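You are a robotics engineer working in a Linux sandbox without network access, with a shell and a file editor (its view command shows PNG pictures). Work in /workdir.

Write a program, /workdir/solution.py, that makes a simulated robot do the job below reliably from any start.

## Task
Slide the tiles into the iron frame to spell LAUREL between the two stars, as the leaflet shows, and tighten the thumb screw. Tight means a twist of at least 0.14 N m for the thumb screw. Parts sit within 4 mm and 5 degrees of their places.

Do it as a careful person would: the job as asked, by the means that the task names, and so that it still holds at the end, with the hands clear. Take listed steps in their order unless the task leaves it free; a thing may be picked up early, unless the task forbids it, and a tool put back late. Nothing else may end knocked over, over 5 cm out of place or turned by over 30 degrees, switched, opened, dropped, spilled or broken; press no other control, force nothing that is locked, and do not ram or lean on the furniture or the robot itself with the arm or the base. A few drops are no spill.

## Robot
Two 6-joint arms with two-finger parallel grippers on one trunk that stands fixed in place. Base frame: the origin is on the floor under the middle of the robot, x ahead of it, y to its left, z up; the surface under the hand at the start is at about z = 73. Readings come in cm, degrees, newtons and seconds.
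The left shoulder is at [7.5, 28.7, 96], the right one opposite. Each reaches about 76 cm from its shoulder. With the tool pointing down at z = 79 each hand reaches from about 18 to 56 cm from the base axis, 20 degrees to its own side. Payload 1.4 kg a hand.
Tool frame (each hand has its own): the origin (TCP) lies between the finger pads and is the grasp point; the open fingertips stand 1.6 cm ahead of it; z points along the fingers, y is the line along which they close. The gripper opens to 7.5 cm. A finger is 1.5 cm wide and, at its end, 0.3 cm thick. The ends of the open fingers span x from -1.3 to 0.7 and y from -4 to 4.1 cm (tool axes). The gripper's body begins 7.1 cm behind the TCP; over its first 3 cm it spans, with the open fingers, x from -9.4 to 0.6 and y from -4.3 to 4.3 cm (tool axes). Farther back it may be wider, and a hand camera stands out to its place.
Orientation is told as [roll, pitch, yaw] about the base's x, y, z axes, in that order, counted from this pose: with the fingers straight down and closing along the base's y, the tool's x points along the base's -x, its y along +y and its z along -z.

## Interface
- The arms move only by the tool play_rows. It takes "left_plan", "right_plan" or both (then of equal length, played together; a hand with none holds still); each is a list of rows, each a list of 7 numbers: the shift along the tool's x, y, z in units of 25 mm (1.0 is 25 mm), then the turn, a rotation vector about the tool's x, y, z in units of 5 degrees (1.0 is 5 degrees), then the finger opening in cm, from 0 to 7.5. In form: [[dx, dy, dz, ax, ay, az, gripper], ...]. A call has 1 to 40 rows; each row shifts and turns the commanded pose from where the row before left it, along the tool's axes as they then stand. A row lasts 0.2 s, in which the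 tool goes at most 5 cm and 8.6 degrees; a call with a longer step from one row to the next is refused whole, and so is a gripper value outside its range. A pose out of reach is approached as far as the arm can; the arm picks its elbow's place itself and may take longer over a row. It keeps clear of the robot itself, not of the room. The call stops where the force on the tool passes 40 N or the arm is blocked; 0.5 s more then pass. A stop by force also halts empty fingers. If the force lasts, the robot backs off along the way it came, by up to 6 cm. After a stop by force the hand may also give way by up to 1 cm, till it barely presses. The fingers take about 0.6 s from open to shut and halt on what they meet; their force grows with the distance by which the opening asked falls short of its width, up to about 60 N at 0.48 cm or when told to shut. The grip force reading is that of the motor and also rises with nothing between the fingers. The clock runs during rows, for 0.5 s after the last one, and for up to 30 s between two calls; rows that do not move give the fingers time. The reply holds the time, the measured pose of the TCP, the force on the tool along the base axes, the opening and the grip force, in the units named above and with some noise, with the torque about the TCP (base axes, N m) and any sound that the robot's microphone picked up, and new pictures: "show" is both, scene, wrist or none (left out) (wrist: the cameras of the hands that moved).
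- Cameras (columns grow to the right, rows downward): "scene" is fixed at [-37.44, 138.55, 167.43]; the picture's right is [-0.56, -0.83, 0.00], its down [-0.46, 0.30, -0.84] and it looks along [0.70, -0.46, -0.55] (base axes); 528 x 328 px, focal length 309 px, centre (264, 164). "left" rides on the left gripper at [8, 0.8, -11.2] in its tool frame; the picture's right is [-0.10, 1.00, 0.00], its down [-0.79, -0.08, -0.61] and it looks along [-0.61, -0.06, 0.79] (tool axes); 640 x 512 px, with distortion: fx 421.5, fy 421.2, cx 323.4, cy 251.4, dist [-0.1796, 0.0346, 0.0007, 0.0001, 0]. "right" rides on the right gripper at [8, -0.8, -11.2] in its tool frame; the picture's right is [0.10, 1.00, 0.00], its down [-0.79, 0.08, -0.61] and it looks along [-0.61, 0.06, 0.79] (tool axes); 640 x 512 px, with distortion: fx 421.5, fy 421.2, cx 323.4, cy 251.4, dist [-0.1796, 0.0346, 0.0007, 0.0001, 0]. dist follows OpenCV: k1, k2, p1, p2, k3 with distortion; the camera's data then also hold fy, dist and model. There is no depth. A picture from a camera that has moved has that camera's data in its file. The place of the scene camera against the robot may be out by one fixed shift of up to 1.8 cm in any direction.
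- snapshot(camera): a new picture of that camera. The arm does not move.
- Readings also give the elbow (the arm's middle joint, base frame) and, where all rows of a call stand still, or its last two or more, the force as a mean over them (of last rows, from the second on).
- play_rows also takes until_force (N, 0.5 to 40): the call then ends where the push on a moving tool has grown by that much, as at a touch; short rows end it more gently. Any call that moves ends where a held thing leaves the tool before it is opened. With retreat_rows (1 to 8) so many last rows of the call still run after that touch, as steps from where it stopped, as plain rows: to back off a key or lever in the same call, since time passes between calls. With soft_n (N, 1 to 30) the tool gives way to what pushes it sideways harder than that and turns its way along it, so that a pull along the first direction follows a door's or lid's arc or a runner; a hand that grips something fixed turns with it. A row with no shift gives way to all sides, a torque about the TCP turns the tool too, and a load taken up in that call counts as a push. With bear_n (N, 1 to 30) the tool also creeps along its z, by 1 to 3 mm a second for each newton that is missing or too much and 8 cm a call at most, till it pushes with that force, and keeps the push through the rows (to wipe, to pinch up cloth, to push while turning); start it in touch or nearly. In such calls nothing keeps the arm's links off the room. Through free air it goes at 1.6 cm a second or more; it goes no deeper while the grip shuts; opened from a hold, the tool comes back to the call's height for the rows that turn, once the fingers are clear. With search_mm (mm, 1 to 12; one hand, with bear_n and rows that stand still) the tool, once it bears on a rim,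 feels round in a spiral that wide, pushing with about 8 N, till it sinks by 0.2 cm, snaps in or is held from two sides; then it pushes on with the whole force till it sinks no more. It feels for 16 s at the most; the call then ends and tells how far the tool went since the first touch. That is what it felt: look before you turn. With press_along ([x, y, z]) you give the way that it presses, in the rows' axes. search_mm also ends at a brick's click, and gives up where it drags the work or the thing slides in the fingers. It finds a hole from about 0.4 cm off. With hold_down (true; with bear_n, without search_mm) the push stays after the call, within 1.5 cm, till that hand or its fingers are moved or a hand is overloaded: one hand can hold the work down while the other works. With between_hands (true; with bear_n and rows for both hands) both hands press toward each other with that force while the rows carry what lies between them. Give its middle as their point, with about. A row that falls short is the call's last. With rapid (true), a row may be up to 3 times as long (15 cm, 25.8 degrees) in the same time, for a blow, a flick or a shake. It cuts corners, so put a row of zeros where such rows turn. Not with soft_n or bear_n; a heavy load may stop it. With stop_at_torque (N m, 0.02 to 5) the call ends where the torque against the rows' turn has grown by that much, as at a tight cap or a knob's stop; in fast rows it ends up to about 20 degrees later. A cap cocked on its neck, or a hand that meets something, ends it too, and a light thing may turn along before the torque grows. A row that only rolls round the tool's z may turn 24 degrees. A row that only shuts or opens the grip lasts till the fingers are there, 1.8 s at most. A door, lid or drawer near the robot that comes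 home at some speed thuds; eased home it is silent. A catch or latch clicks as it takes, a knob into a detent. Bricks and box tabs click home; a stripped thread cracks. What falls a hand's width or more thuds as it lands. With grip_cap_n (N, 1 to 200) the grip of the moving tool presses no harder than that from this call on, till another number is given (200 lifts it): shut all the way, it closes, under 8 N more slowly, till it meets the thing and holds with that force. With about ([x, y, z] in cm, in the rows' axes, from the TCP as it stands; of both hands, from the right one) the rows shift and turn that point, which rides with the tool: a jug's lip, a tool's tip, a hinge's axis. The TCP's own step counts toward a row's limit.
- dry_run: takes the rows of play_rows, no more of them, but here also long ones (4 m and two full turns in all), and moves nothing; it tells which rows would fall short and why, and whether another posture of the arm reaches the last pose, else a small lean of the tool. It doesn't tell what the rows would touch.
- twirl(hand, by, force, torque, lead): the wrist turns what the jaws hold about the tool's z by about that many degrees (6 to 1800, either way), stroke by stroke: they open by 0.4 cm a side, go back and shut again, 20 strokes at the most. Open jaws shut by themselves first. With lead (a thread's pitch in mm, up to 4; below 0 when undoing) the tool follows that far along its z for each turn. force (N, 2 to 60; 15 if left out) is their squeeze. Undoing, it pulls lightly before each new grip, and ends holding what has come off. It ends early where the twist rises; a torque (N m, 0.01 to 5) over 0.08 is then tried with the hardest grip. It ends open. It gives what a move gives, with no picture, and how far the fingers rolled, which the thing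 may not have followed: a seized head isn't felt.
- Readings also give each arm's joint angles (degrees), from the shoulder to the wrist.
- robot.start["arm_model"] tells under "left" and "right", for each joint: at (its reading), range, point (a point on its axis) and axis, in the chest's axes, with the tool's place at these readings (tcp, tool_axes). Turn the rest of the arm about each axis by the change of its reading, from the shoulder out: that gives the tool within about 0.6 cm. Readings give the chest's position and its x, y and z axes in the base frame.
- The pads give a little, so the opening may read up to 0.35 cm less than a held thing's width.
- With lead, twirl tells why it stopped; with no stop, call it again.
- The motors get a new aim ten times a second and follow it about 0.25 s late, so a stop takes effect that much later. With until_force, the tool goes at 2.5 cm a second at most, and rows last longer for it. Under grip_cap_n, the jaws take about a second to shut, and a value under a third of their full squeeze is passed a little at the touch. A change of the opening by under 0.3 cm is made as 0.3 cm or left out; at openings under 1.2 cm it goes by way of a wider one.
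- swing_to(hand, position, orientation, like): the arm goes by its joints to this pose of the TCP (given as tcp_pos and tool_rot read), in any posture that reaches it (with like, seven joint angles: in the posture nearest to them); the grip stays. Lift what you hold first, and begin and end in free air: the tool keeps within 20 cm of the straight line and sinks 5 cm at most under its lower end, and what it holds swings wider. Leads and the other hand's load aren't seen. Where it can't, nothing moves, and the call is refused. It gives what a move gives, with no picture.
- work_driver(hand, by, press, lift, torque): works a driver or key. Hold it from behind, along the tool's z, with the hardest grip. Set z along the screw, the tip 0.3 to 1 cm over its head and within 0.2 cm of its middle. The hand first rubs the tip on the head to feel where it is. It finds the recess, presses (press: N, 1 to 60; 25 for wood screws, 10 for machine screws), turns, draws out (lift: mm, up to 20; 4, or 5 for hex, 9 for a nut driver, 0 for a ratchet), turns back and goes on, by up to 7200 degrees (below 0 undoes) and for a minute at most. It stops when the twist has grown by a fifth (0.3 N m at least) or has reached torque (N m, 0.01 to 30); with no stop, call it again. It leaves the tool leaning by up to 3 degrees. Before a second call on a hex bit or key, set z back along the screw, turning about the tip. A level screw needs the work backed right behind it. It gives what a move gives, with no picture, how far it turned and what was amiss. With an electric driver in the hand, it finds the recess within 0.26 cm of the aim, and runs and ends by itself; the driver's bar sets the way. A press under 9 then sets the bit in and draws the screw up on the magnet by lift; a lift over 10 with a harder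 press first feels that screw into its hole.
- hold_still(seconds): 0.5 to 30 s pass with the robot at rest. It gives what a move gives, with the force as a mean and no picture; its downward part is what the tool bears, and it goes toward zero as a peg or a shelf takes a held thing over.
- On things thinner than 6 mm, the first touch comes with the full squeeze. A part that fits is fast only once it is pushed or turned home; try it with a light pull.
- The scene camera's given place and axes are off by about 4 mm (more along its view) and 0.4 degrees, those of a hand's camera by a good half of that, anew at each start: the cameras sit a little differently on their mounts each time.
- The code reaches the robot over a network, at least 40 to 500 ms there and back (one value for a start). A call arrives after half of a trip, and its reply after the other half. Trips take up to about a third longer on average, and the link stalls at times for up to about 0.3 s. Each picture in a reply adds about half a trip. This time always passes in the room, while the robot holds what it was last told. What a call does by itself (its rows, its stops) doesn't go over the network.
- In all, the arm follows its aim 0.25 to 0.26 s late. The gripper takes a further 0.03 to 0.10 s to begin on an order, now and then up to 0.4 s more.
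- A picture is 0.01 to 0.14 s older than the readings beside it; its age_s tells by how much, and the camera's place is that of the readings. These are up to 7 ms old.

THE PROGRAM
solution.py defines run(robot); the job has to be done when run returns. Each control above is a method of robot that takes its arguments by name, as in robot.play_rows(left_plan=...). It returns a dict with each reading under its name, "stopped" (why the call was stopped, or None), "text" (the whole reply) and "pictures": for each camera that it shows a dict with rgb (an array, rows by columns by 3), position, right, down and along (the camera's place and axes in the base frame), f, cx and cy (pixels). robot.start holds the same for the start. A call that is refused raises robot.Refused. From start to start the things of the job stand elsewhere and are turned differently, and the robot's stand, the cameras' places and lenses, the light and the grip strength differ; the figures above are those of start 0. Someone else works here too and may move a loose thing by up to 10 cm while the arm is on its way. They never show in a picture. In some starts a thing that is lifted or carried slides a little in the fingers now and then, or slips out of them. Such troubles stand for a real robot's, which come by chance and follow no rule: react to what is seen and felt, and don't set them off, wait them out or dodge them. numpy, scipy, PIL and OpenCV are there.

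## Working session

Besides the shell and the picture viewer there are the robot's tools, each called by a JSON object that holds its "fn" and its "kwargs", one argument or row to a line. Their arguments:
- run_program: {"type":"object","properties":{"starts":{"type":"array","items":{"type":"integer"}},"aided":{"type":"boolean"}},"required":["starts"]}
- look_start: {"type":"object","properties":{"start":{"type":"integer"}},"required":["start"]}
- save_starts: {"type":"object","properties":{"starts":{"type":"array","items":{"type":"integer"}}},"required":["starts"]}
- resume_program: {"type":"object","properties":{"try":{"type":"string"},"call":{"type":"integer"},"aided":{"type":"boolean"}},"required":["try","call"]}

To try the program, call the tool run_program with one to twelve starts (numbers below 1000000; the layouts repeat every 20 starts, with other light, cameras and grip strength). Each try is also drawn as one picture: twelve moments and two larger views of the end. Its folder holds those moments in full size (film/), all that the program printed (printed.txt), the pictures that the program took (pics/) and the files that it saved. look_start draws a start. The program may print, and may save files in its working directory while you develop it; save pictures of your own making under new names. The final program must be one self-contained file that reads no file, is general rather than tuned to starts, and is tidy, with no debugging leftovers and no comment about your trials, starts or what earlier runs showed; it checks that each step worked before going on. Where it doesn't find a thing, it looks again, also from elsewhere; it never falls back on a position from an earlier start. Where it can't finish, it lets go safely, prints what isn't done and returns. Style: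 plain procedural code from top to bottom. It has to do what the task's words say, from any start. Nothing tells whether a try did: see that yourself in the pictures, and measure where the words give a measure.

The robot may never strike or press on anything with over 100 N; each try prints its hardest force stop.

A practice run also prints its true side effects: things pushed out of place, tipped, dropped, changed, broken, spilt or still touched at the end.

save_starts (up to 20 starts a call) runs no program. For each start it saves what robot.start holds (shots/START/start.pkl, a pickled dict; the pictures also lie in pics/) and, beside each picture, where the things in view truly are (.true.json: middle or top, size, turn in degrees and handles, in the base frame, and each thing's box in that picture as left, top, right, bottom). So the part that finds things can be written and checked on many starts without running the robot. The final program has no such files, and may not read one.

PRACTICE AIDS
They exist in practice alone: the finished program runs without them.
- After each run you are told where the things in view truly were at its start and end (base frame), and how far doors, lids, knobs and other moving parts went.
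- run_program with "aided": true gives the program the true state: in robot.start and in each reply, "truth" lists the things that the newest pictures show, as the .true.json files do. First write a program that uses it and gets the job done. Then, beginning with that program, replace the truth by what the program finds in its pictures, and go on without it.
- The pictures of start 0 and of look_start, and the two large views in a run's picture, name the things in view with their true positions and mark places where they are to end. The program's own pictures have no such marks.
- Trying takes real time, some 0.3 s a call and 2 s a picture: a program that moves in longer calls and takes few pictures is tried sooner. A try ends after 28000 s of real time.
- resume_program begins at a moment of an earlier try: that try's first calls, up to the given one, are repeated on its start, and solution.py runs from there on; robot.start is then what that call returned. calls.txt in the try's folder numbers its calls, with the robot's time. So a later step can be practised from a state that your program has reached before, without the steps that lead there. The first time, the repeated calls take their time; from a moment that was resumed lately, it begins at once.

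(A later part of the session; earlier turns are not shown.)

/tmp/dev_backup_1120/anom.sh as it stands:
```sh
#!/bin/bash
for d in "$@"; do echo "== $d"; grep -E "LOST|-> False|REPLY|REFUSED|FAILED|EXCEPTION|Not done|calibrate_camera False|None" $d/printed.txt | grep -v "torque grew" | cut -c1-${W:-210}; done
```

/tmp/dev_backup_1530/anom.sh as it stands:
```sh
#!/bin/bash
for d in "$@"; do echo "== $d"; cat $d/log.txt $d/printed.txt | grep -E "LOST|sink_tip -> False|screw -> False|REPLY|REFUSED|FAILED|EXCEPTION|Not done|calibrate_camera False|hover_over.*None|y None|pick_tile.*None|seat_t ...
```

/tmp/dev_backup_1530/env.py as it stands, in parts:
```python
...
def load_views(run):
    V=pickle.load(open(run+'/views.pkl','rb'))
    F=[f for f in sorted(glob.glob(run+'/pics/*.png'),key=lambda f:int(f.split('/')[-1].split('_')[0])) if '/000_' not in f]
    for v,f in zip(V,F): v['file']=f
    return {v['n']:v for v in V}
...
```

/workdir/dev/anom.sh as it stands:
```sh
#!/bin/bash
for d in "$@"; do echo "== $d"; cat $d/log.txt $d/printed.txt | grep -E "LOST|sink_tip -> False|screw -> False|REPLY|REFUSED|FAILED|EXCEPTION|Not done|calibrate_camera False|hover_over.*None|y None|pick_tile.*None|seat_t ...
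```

```bash
cd /workdir && dev/anom.sh runs/048_*; echo; grep -E "scan|insert_tile|LOST|measure_tile" runs/048_start96/log.txt | head -24 | cut -c1-260
```

```text
== runs/048_start71
[269 560s] fasten_screw -> False
== runs/048_start80
[218 424s] measure_tile hover_over L hand-in-tile None in-frame None w 5.51 F [0.6, -0.4, 0.3] t:0.98/128 t:0.98/127 t:0.43/56 t:0
== runs/048_start83
== runs/048_start87
== runs/048_start88
[318 610s] sink_tip -> False
== runs/048_start92
[148 284s] REPLY play_rows stopped in row 9 (right hand): the held thing left the tool; the commanded pose is now the measured one
[149 285s] LOST R w 0.0
[261 487s] REPLY play_rows stopped in row 9 (right hand): the held thing left the tool; the commanded pose is now the measured one
[262 488s] LOST * w 0.0
== runs/048_start93
[172 335s] REPLY play_rows stopped in row 10 (right hand): the held thing left the tool; the commanded pose is now the measured on
[173 336s] LOST R w 0.0
[286 545s] fasten_screw -> False
== runs/048_start95
== runs/048_start96
== runs/048_start97
[32 62s] REPLY play_rows stopped in row 11 (right hand): the held thing left the tool; the commanded pose is now the measured one 
[33 63s] LOST * w 0.0
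== runs/048_start98
[71 139s] LOST L w 4.39
== runs/048_start99
[50 96s] measure_channel left y None exp 23.23 tip [-1.06 20.65  2.07] frame (48.81 -8.47 75.94 | 0.0 0.0 3.5) t:0.37/48 t:0.38/49
[52 98s] measure_channel left y None exp 23.23 tip [-0.96 20.67  2.88] frame (48.81 -8.47 75.94 | 0.0 0.0 3.5) t:0.98/127 t:0.42/5
[87 162s] measure_channel left y None exp 18.29 tip [-1.13 15.86  1.83] frame (48.37 -8.15 75.66 | 0.0 0.0 3.6) t:0.36/47 t:0.33/4
[89 164s] measure_channel left y None exp 18.29 tip [-0.84 15.9   2.9 ] frame (48.37 -8.15 75.66 | 0.0 0.0 3.6) t:0.42/54 t:0.41/5
[216 390s] measure_tile hover_over L hand-in-tile None in-frame None w 5.40 F [0.6, 0.0, 0.6] t:0.24/31 t:0.62/81 t:0.39/51 t:0.56

[8 8s] scan left bend [-0.4  -2.79  0.  ] tiles *(45.8 32.5 76.2 180) L(56.5 39.7 76.0 -178) frame None screw [ 66.15 -14.49  76.  ]
[11 15s] scan right bend [-0.22 -2.45  0.  ] tiles *(45.8 32.5 76.2 180) L(56.5 39.7 76.0 -178) E(46.0 -17.5 76.2 4) L(45.9 -10.5 76.1 -2) A(56.5 -17.5 76.5 2) frame (47.38 -4.22 75.31 | 0.0 0.0 0.6) screw [ 65.85 -13.65  76.  ]
[14 23s] measure_tile hover_over * hand-in-tile (2.52 -0.07 2.65 | 1.1 -21.5 179.6) in-frame (-1.08 36.63 0.73 | 0.9 -0.1 179.2) w 5.51 F [-0.7, -1.0, 1.0] t:0.95/124 t:0.95/123 t:0.95/124
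[14 23s] measure_tile hover_over * hand-in-tile (2.52 -0.07 2.65 | 1.1 -21.5 179.6) in-frame (-1.06 36.72 0.75 | 0.4 -0.1 179.2) w 5.51 F [-0.7, -1.0, 1.0] t:0.95/124 t:0.97/126 t:0.95/124 t:0.95/123
[16 26s] measure_tile pick_tile * hand-in-tile (1.15 -0.03 -0.68 | -0.1 -21.2 -179.6) in-frame (-0.98 36.59 0.73 | 0.5 0.0 179.0) w 5.51 F [-1.7, -0.4, 0.9] t:0.98/128 t:0.65/84 t:0.72/94
[19 30s] measure_tile pick_tile * hand-in-tile (0.88 -0.01 -0.67 | -0.1 -21.7 -179.7) in-frame (-1.02 36.57 3.20 | 0.6 -0.4 178.9) w 3.40 F [2.3, 0.0, -2.0] t:0.92/84 t:0.58/53 t:0.92/84
[23 43s] insert_tile * -> False
[26 56s] measure_tile hover_over * hand-in-tile (-1.60 0.68 2.28 | 1.9 -22.0 -0.8) in-frame (-13.45 3.67 -1.58 | -1.2 0.2 44.5) w 5.51 F [-0.5, -0.2, 1.5] t:1.00/130 t:0.98/127 t:0.75/97
[26 56s] measure_tile hover_over * hand-in-tile (-1.60 0.68 2.28 | 1.9 -22.0 -0.8) in-frame (-13.52 3.77 -1.56 | -0.6 0.1 44.5) w 5.51 F [-0.5, -0.2, 1.5] t:0.75/97 t:0.99/129 t:0.99/129 t:0.98/128
[28 58s] measure_tile pick_tile * hand-in-tile (-1.01 0.06 -0.55 | 0.0 -21.6 -0.0) in-frame (-13.38 3.71 -1.55 | -0.7 0.1 44.2) w 5.51 F [-2.1, -2.1, 2.1] t:0.98/128 t:0.72/94 t:0.69/90
[31 63s] measure_tile pick_tile * hand-in-tile (-0.77 -0.02 -0.56 | 0.1 -21.9 0.3) in-frame (-13.51 3.81 2.96 | -0.7 0.2 44.3) w 3.40 F [0.7, 0.7, -1.2] t:0.96/88 t:0.64/60 t:0.69/64
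[33 66s] measure_tile seat_tile * hand-in-tile (-0.74 -0.02 -0.58 | 0.1 -22.1 0.3) in-frame (-0.49 3.07 2.95 | -0.3 6.7 0.0) w 3.40 F [-2.0, -1.1, -0.3] t:0.99/91 t:0.97/89 t:0.65/60
[35 68s] measure_tile seat_tile * hand-in-tile (-0.73 -0.02 -0.59 | 0.1 -22.1 0.2) in-frame (-0.34 3.06 2.20 | -0.0 6.1 0.1) w 3.40 F [-2.5, -2.1, 0.3] t:0.99/91 t:0.99/91 t:0.67/62
[38 74s] measure_tile seat_tile * hand-in-tile (-0.52 -0.05 -0.49 | 0.7 -21.8 -0.0) in-frame (0.08 3.18 0.63 | -0.3 -0.3 0.1) w 4.39 F [1.4, 0.6, 0.6] t:0.93/121 t:0.66/86 t:0.92/120
[41 80s] measure_tile push_home * hand-in-tile (-1.16 0.30 0.15 | 17.2 -21.7 0.1) in-frame (0.00 9.64 0.62 | -0.2 -0.5 -0.3) w 4.39 F [-3.4, -2.8, 1.0] f:0.77/181 t:0.91/103 t:0.75/86 t:0.63/76
[44 86s] measure_tile push_home * hand-in-tile (-1.39 0.29 0.11 | 17.5 -27.6 -0.0) in-frame (0.11 16.30 0.66 | -0.4 -0.4 -0.2) w 4.39 F [-2.4, -3.0, 0.4] f:0.78/157 t:0.88/99 t:0.67/74 t:0.67/77
[47 95s] measure_tile push_home * hand-in-tile (-1.28 -0.94 1.84 | 16.0 -21.1 1.1) in-frame (0.26 16.89 0.83 | 0.7 -0.7 -0.4) w 4.49 F [0.8, 0.5, 0.5] f:0.81/175 t:0.91/118 t:0.92/119 t:0.88/114
[50 102s] measure_tile push_home * hand-in-tile (-1.30 0.42 0.07 | 16.6 -21.2 0.2) in-frame (0.30 23.49 0.76 | 0.5 -0.5 0.3) w 4.49 F [2.5, -0.9, -0.5] f:0.78/108 t:0.87/100 t:0.69/78 t:0.91/105
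[53 107s] measure_tile push_home * hand-in-tile (-1.17 0.44 0.14 | 14.8 -21.7 0.8) in-frame (0.28 28.90 0.62 | 0.4 -0.5 0.6) w 4.52 F [2.0, -1.6, -0.8] f:0.78/90 t:0.91/102 t:0.72/79 t:0.91/102
[54 108s] insert_tile * -> True
[57 116s] measure_tile hover_over L hand-in-tile (-1.93 0.23 2.62 | 0.0 -22.3 0.1) in-frame (-1.67 -6.14 0.68 | -0.1 0.0 -2.9) w 5.51 F [0.9, 0.6, 0.9] t:0.98/127 t:0.99/129 t:0.74/96
[57 116s] measure_tile hover_over L hand-in-tile (-1.93 0.23 2.62 | -0.0 -22.3 0.1) in-frame (-1.67 -6.13 0.68 | -0.0 0.0 -2.9) w 5.51 F [0.9, 0.6, 0.9] t:0.74/96 t:0.98/127 t:0.97/126 t:0.98/127
[59 118s] measure_tile pick_tile L hand-in-tile (-0.95 0.06 -0.45 | -0.0 -21.9 0.2) in-frame (-1.56 -6.28 0.65 | -0.0 -0.1 -3.2) w 5.51 F [-1.8, 0.6, 1.5] t:0.95/123 t:0.62/80 t:0.62/81
[62 122s] measure_tile pick_tile L hand-in-tile (-0.74 -0.03 -0.48 | 0.3 -22.1 -0.1) in-frame (-1.64 -6.02 2.52 | -0.2 0.3 -2.7) w 3.40 F [-0.1, 0.0, -1.1] t:0.88/81 t:0.90/83 t:0.56/53
```

View /workdir/runs/048_start80/film.png

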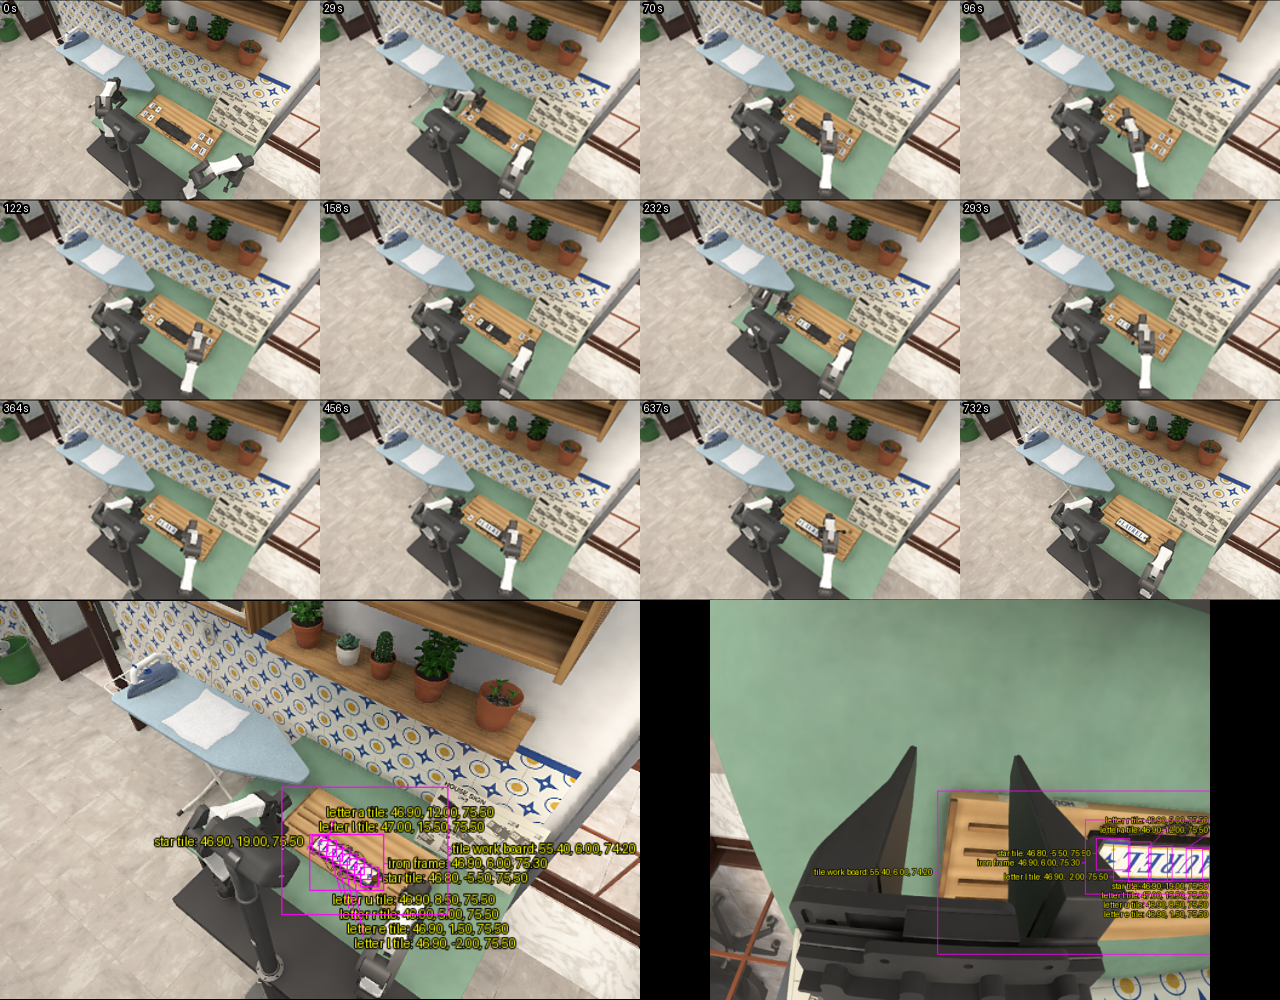

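```bash
cd /workdir && tail -6 runs/048_start80/log.txt | cut -c1-220; echo; grep -E "measure_channel|scan|insert_tile" runs/048_start99/log.txt | head -32 | cut -c1-230; cat dev/fits.py | head -40
```

```text
[387 723s] spin 2 True yaw -62 torque [-0.04, 0.17, 0.34] F [2.0, 0.4, -0.3] T[46.9, -8.1, 75.8] t0 y-85.0
[388 724s] spin 2 True yaw -64 torque [-0.01, 0.03, 0.48] F [2.8, 0.8, -0.6] T[46.9, -8.1, 75.8] t0 y-85.0
[388 724s] wind_home -> 0.2625
[388 724s] tighten_screw -> True
[390 728s] fasten_screw -> True
[391 732s] END

[8 9s] scan left bend [-2.47  0.38  0.  ] tiles *(46.1 26.6 75.8 -6) U(46.8 33.6 75.7 173) *(56.6 25.5 76.0 -4) frame None screw None
[11 15s] scan right bend [ 2.82 -0.35  0.  ] tiles *(46.1 26.6 75.8 -6) U(46.8 33.6 75.7 173) *(56.6 25.5 76.0 -4) L(45.4 -14.7 76.3 1) E(45.9 -21.6 76.2 7) R(55.8 -14.0 76.7 2) A(56.4 -20.9 76.6 5) frame (46.64 -8.20 75.09 | 0.0 
[23 42s] insert_tile * -> False
[41 75s] measure_channel right y 9.4 exp 9.50 tip [-1.38  7.56  0.12] frame (47.82 -8.18 75.59 | 0.0 0.0 3.1) f:0.75/182 t:0.89/102 t:0.87/99 t:0.63/79
[44 81s] measure_channel right y 16.07 exp 16.05 tip [-1.36 14.26  0.15] frame (48.21 -8.12 75.72 | 0.0 0.0 3.2) f:0.68/143 t:0.89/101 t:0.88/100 t:0.66/80
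[47 86s] measure_channel right y 23.23 exp 22.76 tip [-1.37 21.4   0.14] frame (48.81 -8.47 75.94 | 0.0 0.0 3.5) f:0.79/103 t:0.75/86 t:0.75/86 t:0.55/62
[50 96s] measure_channel left y None exp 23.23 tip [-1.06 20.65  2.07] frame (48.81 -8.47 75.94 | 0.0 0.0 3.5) t:0.37/48 t:0.38/49 t:0.36/47 t:0.35/46
[52 98s] measure_channel left y None exp 23.23 tip [-0.96 20.67  2.88] frame (48.81 -8.47 75.94 | 0.0 0.0 3.5) t:0.98/127 t:0.42/54 t:0.43/56 t:0.25/33
[54 100s] measure_channel left y 21.46 exp 23.23 tip [-0.27 20.86  4.58] frame (48.10 -8.51 75.25 | 0.0 0.0 3.5) f:0.59/88 t:0.29/38 t:0.90/117 t:0.22/28
[57 108s] measure_channel left y 27.09 exp 27.27 tip [-0.62 25.52  0.85] frame (48.57 -8.48 75.10 | 0.0 0.0 3.5) f:0.57/63 t:0.72/77 t:0.70/76 t:0.85/92
[60 114s] measure_channel left y 28.26 exp 27.16 tip [ 0.1  26.52  0.76] frame (45.77 -9.62 75.09 | 0.0 0.0 -2.4) f:0.61/68 t:0.72/82 t:0.70/80 t:0.88/100
[61 115s] insert_tile * -> True
[81 147s] measure_channel right y 10.52 exp 10.72 tip [-1.33  8.71  0.12] frame (47.82 -8.17 75.52 | 0.0 0.0 3.1) f:0.73/176 t:0.88/99 t:0.89/100 t:0.62/74
[84 153s] measure_channel right y 18.29 exp 18.20 tip [-1.29 16.48  0.12] frame (48.37 -8.15 75.66 | 0.0 0.0 3.6) f:0.73/138 t:0.85/97 t:0.86/98 t:0.64/73
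[87 162s] measure_channel left y None exp 18.29 tip [-1.13 15.86  1.83] frame (48.37 -8.15 75.66 | 0.0 0.0 3.6) t:0.36/47 t:0.33/43 t:0.61/79 t:0.24/31
[89 164s] measure_channel left y None exp 18.29 tip [-0.84 15.9   2.9 ] frame (48.37 -8.15 75.66 | 0.0 0.0 3.6) t:0.42/54 t:0.41/53 t:0.43/56 t:0.51/66
[91 166s] measure_channel left y 16.27 exp 18.29 tip [-0.66 16.03  3.94] frame (47.80 -8.19 75.36 | 0.0 0.0 3.6) t:0.45/58 t:0.92/119 t:0.45/59 t:0.58/75
[94 173s] measure_channel left y 23.34 exp 21.09 tip [-1.24 21.41  0.36] frame (45.47 -10.39 75.22 | 0.0 0.0 -4.0) f:0.77/102 t:0.87/95 t:0.73/80 t:0.87/95
[97 177s] measure_channel left y 25.04 exp 24.60 tip [-0.56 23.3   0.25] frame (45.55 -10.12 75.26 | 0.0 0.0 -3.6) f:0.74/95 t:0.86/96 t:0.72/81 t:0.90/100
[98 178s] insert_tile L -> True
[116 210s] measure_channel right y 9.29 exp 9.49 tip [-1.2   7.47  0.24] frame (47.73 -8.15 75.45 | 0.0 0.0 3.0) f:0.74/176 t:0.88/98 t:0.88/98 t:0.58/68
[119 215s] measure_channel right y 15.8 exp 15.79 tip [-1.28 13.99  0.23] frame (48.06 -8.08 75.57 | 0.0 0.0 3.2) f:0.65/139 t:0.85/94 t:0.85/94 t:0.59/66
[122 221s] measure_channel right y 21.62 exp 21.10 tip [-1.09 19.87  0.16] frame (48.66 -8.37 75.74 | 0.0 0.0 3.7) f:0.79/107 t:0.77/84 t:0.77/84 t:0.49/53
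[123 222s] insert_tile A -> True
[135 251s] insert_tile U -> False
[157 292s] measure_channel right y 10.68 exp 10.92 tip [-1.3   8.86  0.21] frame (47.79 -8.14 75.49 | 0.0 0.0 3.0) f:0.74/179 t:0.86/96 t:0.87/97 t:0.67/84
[160 298s] measure_channel right y 17.73 exp 17.60 tip [-1.45 15.96  0.18] frame (48.37 -7.94 75.55 | 0.0 0.0 3.4) f:0.67/132 t:0.67/85 t:0.87/95 t:0.45/58
[161 299s] insert_tile U -> True
[180 327s] measure_channel right y 9.1 exp 9.22 tip [-1.28  7.29  0.13] frame (47.73 -8.13 75.45 | 0.0 0.0 2.9) f:0.77/179 t:0.88/98 t:0.88/98 t:0.62/80
[183 332s] measure_channel right y 14.22 exp 14.10 tip [-1.44 12.46  0.18] frame (48.16 -7.98 75.46 | 0.0 0.0 3.5) f:0.65/145 t:0.62/80 t:0.91/99 t:0.43/56
[184 334s] insert_tile R -> True
[201 360s] measure_channel right y 7.32 exp 7.56 tip [-1.17  5.51  0.15] frame (47.63 -8.10 75.40 | 0.0 0.0 3.0) f:0.78/164 t:0.91/102 t:0.90/101 t:0.67/86
import sys
exec(open('/workdir/dev/env.py').read())
V=load_views('/workdir/runs/'+sys.argv[1]); ims=[]
for n in map(int,sys.argv[2:]):
    v=V[n]; w=view_from(v)
    im=small(w,[(f[4][0],globals()[f[0]]) for f in v['fits']],1)
    ims.append(cv2.resize(im[90:440,110:460],None,fx=1.3,fy=1.3,interpolation=cv2.INTER_CUBIC)); cv2.putText(ims[-1],str(n),(5,20),0,0.7,(0,255,255),2)
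    print(n,v['file'][-14:],v['by'],[(f[0],fp(f[1]),fp(f[4][0]),round(f[4][1],2)) for f in v['fits'] if f[0]!='screw_shape'])
while len(ims)%3 and len(ims)>3: ims.append(ims[0]*0)
cv2.imwrite('/tmp/m.png',np.vstack([np.hstack(ims[i:i+3]) for i in range(0,len(ims),3)]))
```

```bash
cd /workdir && for d in runs/048_*; do echo $d $(grep -E "wind_home" $d/log.txt | awk '{print $5}' | cut -c1-5 | tr '\n' ' ') $(grep -c "crack" $d/log.txt) $(grep -o "sink_tip -> [A-Za-z]*" $d/log.txt | awk '{print substr($3,1,1)}' | tr -d '\n'); done; grep -E "find_screw|fit_screw|cheapest|fasten|grip_screw" runs/048_start71/log.txt | sed -n 1,24p | cut -c1-200;  grep -E "find_screw|fit_screw|cheapest|fasten|grip_screw" runs/048_start93/log.txt | sed -n 1,24p | cut -c1-200
```

```text
runs/048_start71 0.26 0 T
runs/048_start80 0.262 0 T
runs/048_start83 0.252 0 T
runs/048_start87 0.24 0 T
runs/048_start88 0.295 0 FT
runs/048_start92 0.247 0 T
runs/048_start93 0.262 0 T
runs/048_start95 0.242 0 T
runs/048_start96 0.232 0 T
runs/048_start97 0.255 0 T
runs/048_start98 0.247 0 T
runs/048_start99 0.267 0 T
[11 17s] find_screw [ 65.54 -18.14  76.85] tilt 3 head 4  t:0.20/26 t:0.97/126 t:0.95/123 s:0.92/76 T[64.4, -19.0, 76.1] t0 y-90.0
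[192 397s] find_screw [ 65.8  -17.63  76.1 ] tilt 1 head -47  t:0.91/118 s:0.83/69 T[64.4, -19.0, 76.1] t0 y-90.0
[195 404s] find_screw [ 64.26 -21.62  76.85] tilt 1 head -22  t:0.97/126 t:0.92/120 t:0.90/117 s:0.84/76 T[64.4, -19.0, 76.1] t0 y-90.0
[269 560s] find_screw None (90, 330):2.87 (90, 315):2.72 (90, 345):2.63 (70, 324):2.56 s:0.38/36 T[64.4, -19.0, 76.1] t0 y-90.0
[269 560s] fasten_screw -> False
[271 566s] find_screw [ 64.81 -17.46  76.72] tilt 2 head -36  s:0.96/77 T[64.4, -19.0, 76.1] t0 y-90.0
[273 571s] find_screw [ 64.98 -18.94  76.79] tilt 2 head -5 (0, 0):6.03 (51, 165):5.82 (51, 225):5.80 (51, 180):5.78 s:0.82/72 T[64.4, -19.0, 76.1] t0 y-90.0
[273 571s] cheapest_pose (64.81 -18.98 76.17 | 0.0 -36.0 10.6) cost 0
[275 575s] fit_screw grip_screw [ 65.07 -19.28  76.88] tilt 1 head 152 in hand [ 0.14 -0.33 -2.68] [36.  1.] w 4.62 s:0.58/52 T[64.4, -19.0, 76.1] t0 y-90.0
[277 577s] fit_screw grip_screw [ 64.99 -19.33  76.73] tilt 2 head -16 in hand [ 0.09 -0.07  0.19] [38. -1.] w 4.62 s:0.77/70 T[64.4, -19.0, 76.1] t0 y-90.0
[279 579s] fit_screw grip_screw [ 64.98 -19.33  76.8 ] tilt 2 head -18 in hand [ 0.77 -0.03  0.56] [38. -1.] w 4.62 s:0.68/65 T[64.4, -19.0, 76.1] t0 y-90.0
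[281 581s] fit_screw grip_screw [ 64.94 -19.35  76.82] tilt 2 head -9 in hand [ 0.54 -0.01  0.46] [37. -1.] w 4.62 s:0.66/60 T[64.4, -19.0, 76.1] t0 y-90.0
[282 583s] grip_screw w 2.65 grip 51.8
[284 585s] fit_screw pick_screw [ 64.94 -19.23  78.38] tilt 2 head -7 in hand [0.56 0.03 0.28] [37. -1.] w 2.65 s:0.88/82 T[64.2, -19.1, 77.7] t1 y-90.0
[307 624s] fit_screw grip_screw [47.49 -7.88 76.76] tilt 1 head 133 in hand [ 1.09 -0.72 -1.79] [11.  0.] w 4.45 s:0.76/65 T[46.9, -8.1, 76.2] t0 y-160.0
[309 626s] fit_screw grip_screw [47.62 -7.98 76.72] tilt 2 head 135 in hand [ 0.17  0.28 -0.1 ] [12. -0.] w 4.45 s:0.89/75 T[46.9, -8.1, 76.2] t0 y-160.0
[311 628s] fit_screw grip_screw [47.67 -8.19 76.71] tilt 2 head 140 in hand [0.21 0.08 0.07] [12.  0.] w 4.45 s:0.81/67 T[46.9, -8.1, 76.2] t0 y-160.0
[313 630s] fit_screw grip_screw [47.7  -8.21 76.72] tilt 2 head 109 in hand [0.24 0.08 0.03] [12. -0.] w 4.45 s:0.82/69 T[46.9, -8.1, 76.2] t0 y-160.0
[315 633s] grip_screw w 2.65 grip 52.4
[319 649s] fit_screw grip_screw [47.57 -8.05 76.76] tilt 2 head 130 in hand [ 0.96 -0.07  0.6 ] [11.  1.] w 4.45 s:0.74/59 T[46.9, -8.1, 76.2] t0 y30.0
[321 651s] fit_screw grip_screw [47.56 -7.93 76.72] tilt 2 head 129 in hand [ 0.54  0.08 -0.03] [12.  0.] w 4.45 s:0.83/69 T[46.9, -8.1, 76.2] t0 y30.0
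[322 653s] grip_screw w 2.65 grip 52.0
[326 666s] fit_screw grip_screw [47.58 -7.93 76.62] tilt 1 head 94 in hand [ 0.51  0.9  -0.92] [11. -2.] w 4.45 s:0.82/65 T[46.9, -8.1, 76.1] t0 y-137.0
[328 668s] fit_screw grip_screw [47.65 -7.89 76.73] tilt 1 head 121 in hand [ 0.46 -0.14  0.19] [11.  0.] w 4.45 s:0.84/70 T[46.9, -8.1, 76.1] t0 y-137.0
[8 9s] find_screw [ 64.1  -17.36  74.58] tilt 55 head 151  t:0.99/129 t:0.34/44 t:0.99/129 s:0.63/52 T[64.4, -14.0, 76.1] t0 y-90.0
[11 16s] find_screw [ 64.7  -11.83  76.03] tilt 3 head -43  t:0.98/128 t:0.22/28 t:0.99/129 s:0.84/69 T[64.4, -14.0, 76.1] t0 y-90.0
[155 302s] find_screw [ 62.7  -16.31  76.43] tilt 4 head -47  t:0.95/124 t:0.98/127 s:0.75/68 T[64.4, -14.0, 76.1] t0 y-90.0
[158 308s] find_screw [ 64.32 -11.72  75.82] tilt 0 head -86  t:0.98/127 t:0.98/127 s:0.92/67 T[64.4, -14.0, 76.1] t0 y-90.0
[161 315s] find_screw [ 62.98 -16.51  76.47] tilt 3 head -32  t:0.90/117 t:0.92/119 t:0.92/120 s:0.77/67 T[64.4, -14.0, 76.1] t0 y-90.0
[177 342s] find_screw [ 65.74 -11.22  75.76] tilt 1 head 17  t:0.96/125 t:0.98/127 t:0.97/126 s:0.84/70 T[64.4, -14.0, 76.1] t0 y-90.0
[286 545s] find_screw None (90, 90):4.80 (90, 135):4.80 (51, 120):4.78 (70, 126):4.77 s:0.26/25 T[64.4, -14.0, 76.1] t0 y-90.0
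[286 545s] fasten_screw -> False
[288 549s] find_screw [ 65.09 -12.79  76.4 ] tilt 1 head 82  s:0.91/73 T[64.4, -14.0, 76.1] t0 y-90.0
[290 553s] find_screw [ 64.61 -13.94  77.11] tilt 4 head 70 (0, 0):6.12 (70, 18):5.82 (51, 225):5.81 (120, 0):5.80 s:0.71/64 T[64.4, -14.0, 76.1] t0 y-90.0
[290 553s] cheapest_pose (64.45 -13.99 76.49 | -0.0 -36.0 15.3) cost 0
[292 556s] fit_screw grip_screw [ 64.67 -13.96  76.98] tilt 2 head 52 in hand [ 0.69  0.05 -2.7 ] [38.  1.] w 4.49 s:0.85/74 T[64.4, -14.0, 76.1] t0 y-90.0
[294 558s] fit_screw grip_screw [ 64.62 -13.96  76.99] tilt 3 head 54 in hand [ 0.52 -0.1   0.47] [38.  2.] w 4.49 s:0.72/66 T[64.4, -14.0, 76.1] t0 y-90.0
[295 560s] grip_screw w 2.67 grip 52.2
[297 562s] fit_screw pick_screw [ 64.43 -13.94  78.68] tilt 3 head 77 in hand [0.59 0.02 0.36] [37.  3.] w 2.67 s:0.93/86 T[64.0, -14.1, 77.7] t2 y-90.0
[320 594s] fit_screw grip_screw [47.03 -1.96 77.03] tilt 2 head 143 in hand [ 0.77 -0.77 -2.  ] [12.  1.] w 4.48 s:0.85/73 T[46.9, -3.1, 76.2] t0 y-158.0
[322 596s] fit_screw grip_screw [47.07 -2.05 76.96] tilt 2 head 120 in hand [0.45 0.16 0.02] [12. -0.] w 4.48 s:0.77/63 T[46.9, -3.1, 76.2] t0 y-158.0
[323 598s] grip_screw w 2.66 grip 52.1
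[327 611s] fit_screw grip_screw [47.06 -2.06 76.93] tilt 2 head 138 in hand [ 0.51  0.48 -0.03] [12.  0.] w 4.45 s:0.85/70 T[46.9, -3.1, 76.2] t0 y32.0
[329 612s] fit_screw grip_screw [47.12 -2.08 76.97] tilt 3 head 144 in hand [ 0.52 -0.01  0.17] [13.  1.] w 4.45 s:0.85/69 T[46.9, -3.1, 76.2] t0 y32.0
[330 614s] grip_screw w 2.66 grip 52.1
[334 627s] fit_screw grip_screw [47.1  -2.03 76.9 ] tilt 2 head 129 in hand [ 0.65  0.57 -0.69] [10. -1.] w 4.47 s:0.74/64 T[46.9, -3.1, 76.1] t0 y-136.0
[336 628s] fit_screw grip_screw [47.15 -2.12 76.83] tilt 2 head 139 in hand [0.51 0.24 0.13] [12. -0.] w 4.47 s:0.82/67 T[46.9, -3.1, 76.1] t0 y-136.0
[337 630s] grip_screw w 2.65 grip 52.1
```

```bash
cd /workdir && cat dev/env.py; cat > /tmp/v.py <<'E'
import sys
exec(open('/workdir/dev/env.py').read())
V=load_views('/workdir/runs/'+sys.argv[1]); ims=[]
for n in map(int,sys.argv[2:]):
    v=V[n]; im=cv2.imread(v['file']); cv2.putText(im,str(n),(5,20),0,0.7,(0,255,255),2); ims.append(cv2.resize(im,None,fx=.8,fy=.8))
while len(ims)%3 and len(ims)>3: ims.append(ims[0]*0)
cv2.imwrite('/tmp/m.png',np.vstack([np.hstack(ims[i:i+3]) for i in range(0,len(ims),3)]))
E
python /tmp/v.py 048_start99 50 52 54 87 89 91
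```

```text
import sys,pickle,time,json,glob; sys.path.insert(0,'/workdir/dev')
import os
src=''.join(open(f'/workdir/dev/{f}.py').read() for f in ('p1_head','p2_arm','p3_vision','p4_job','p5_screw','p6_run') if os.path.exists(f'/workdir/dev/{f}.py'))
exec(src)
np.set_printoptions(precision=2,suppress=True,linewidth=170)
class Fake:
    class Refused(Exception): pass
    def swing_to(s,**k): return s.start
    def snapshot(s,camera): return s.cur
def fake(st):
    rb=Fake(); rb.start=pickle.load(open(f'/workdir/shots/{st}/start.pkl','rb'))
    return rb,{h:new_arm(rb,h) for h in ('left','right')}
def overlay(view,rgb,items):
    im=np.ascontiguousarray(rgb[:,:,::-1]).copy()
    s=4; im=cv2.resize(im,None,fx=s,fy=s,interpolation=cv2.INTER_CUBIC)
    for pose,shape in items:
        e=shape(pose[1].T@(view['pose'][0]-pose[0])); px=project(view,pose[0]+e[:,:3]@pose[1].T)
        for u,ok in zip(px,visible(view,px)): cv2.circle(im,tuple(np.round((u+.5)*s-.5).astype(int)),2,(0,255,0) if ok else (0,0,255),-1)
    return im
def load_views(run):
    V=pickle.load(open(run+'/views.pkl','rb'))
    F=[f for f in sorted(glob.glob(run+'/pics/*.png'),key=lambda f:int(f.split('/')[-1].split('_')[0])) if '/000_' not in f]
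    for v,f in zip(V,F): v['file']=f
    return {v['n']:v for v in V}
def view_from(v):
    rgb=cv2.imread(v['file'])[:,:,::-1]
    v.setdefault('tint',TINTS.get(int(v['file'].split('_start')[1].split('/')[0]),np.ones(3)))
    w=make_view(v,dict(v['lens'],rgb=rgb)); w['rgb']=rgb; return w
def fp(pose): return 'None' if not pose else '(%.2f %.2f %.2f | %.1f %.1f %.1f)' % (*pose[0], *angles_of(pose[1]))
def small(view,items,s=1.0):
    im=np.ascontiguousarray(view['rgb'][:,:,::-1]).copy(); im=((im/255.)**0.7*255).astype(np.uint8)
    for pose,shape in items:
        e=shape(pose[1].T@(view['pose'][0]-pose[0])); px=project(view,pose[0]+e[:,:3]@pose[1].T)
        for u,ok in zip(px,visible(view,px)):
            if ok: cv2.circle(im,tuple(np.round(u*16).astype(int)),14,(0,255,0),-1,cv2.LINE_AA,4)
    return cv2.resize(im[::-1,::-1],None,fx=s,fy=s)
TINTS={0:np.array([1.04,1,.96]),1:np.array([1.02,1,.98]),12:np.array([1.07,1.02,.91])}
```

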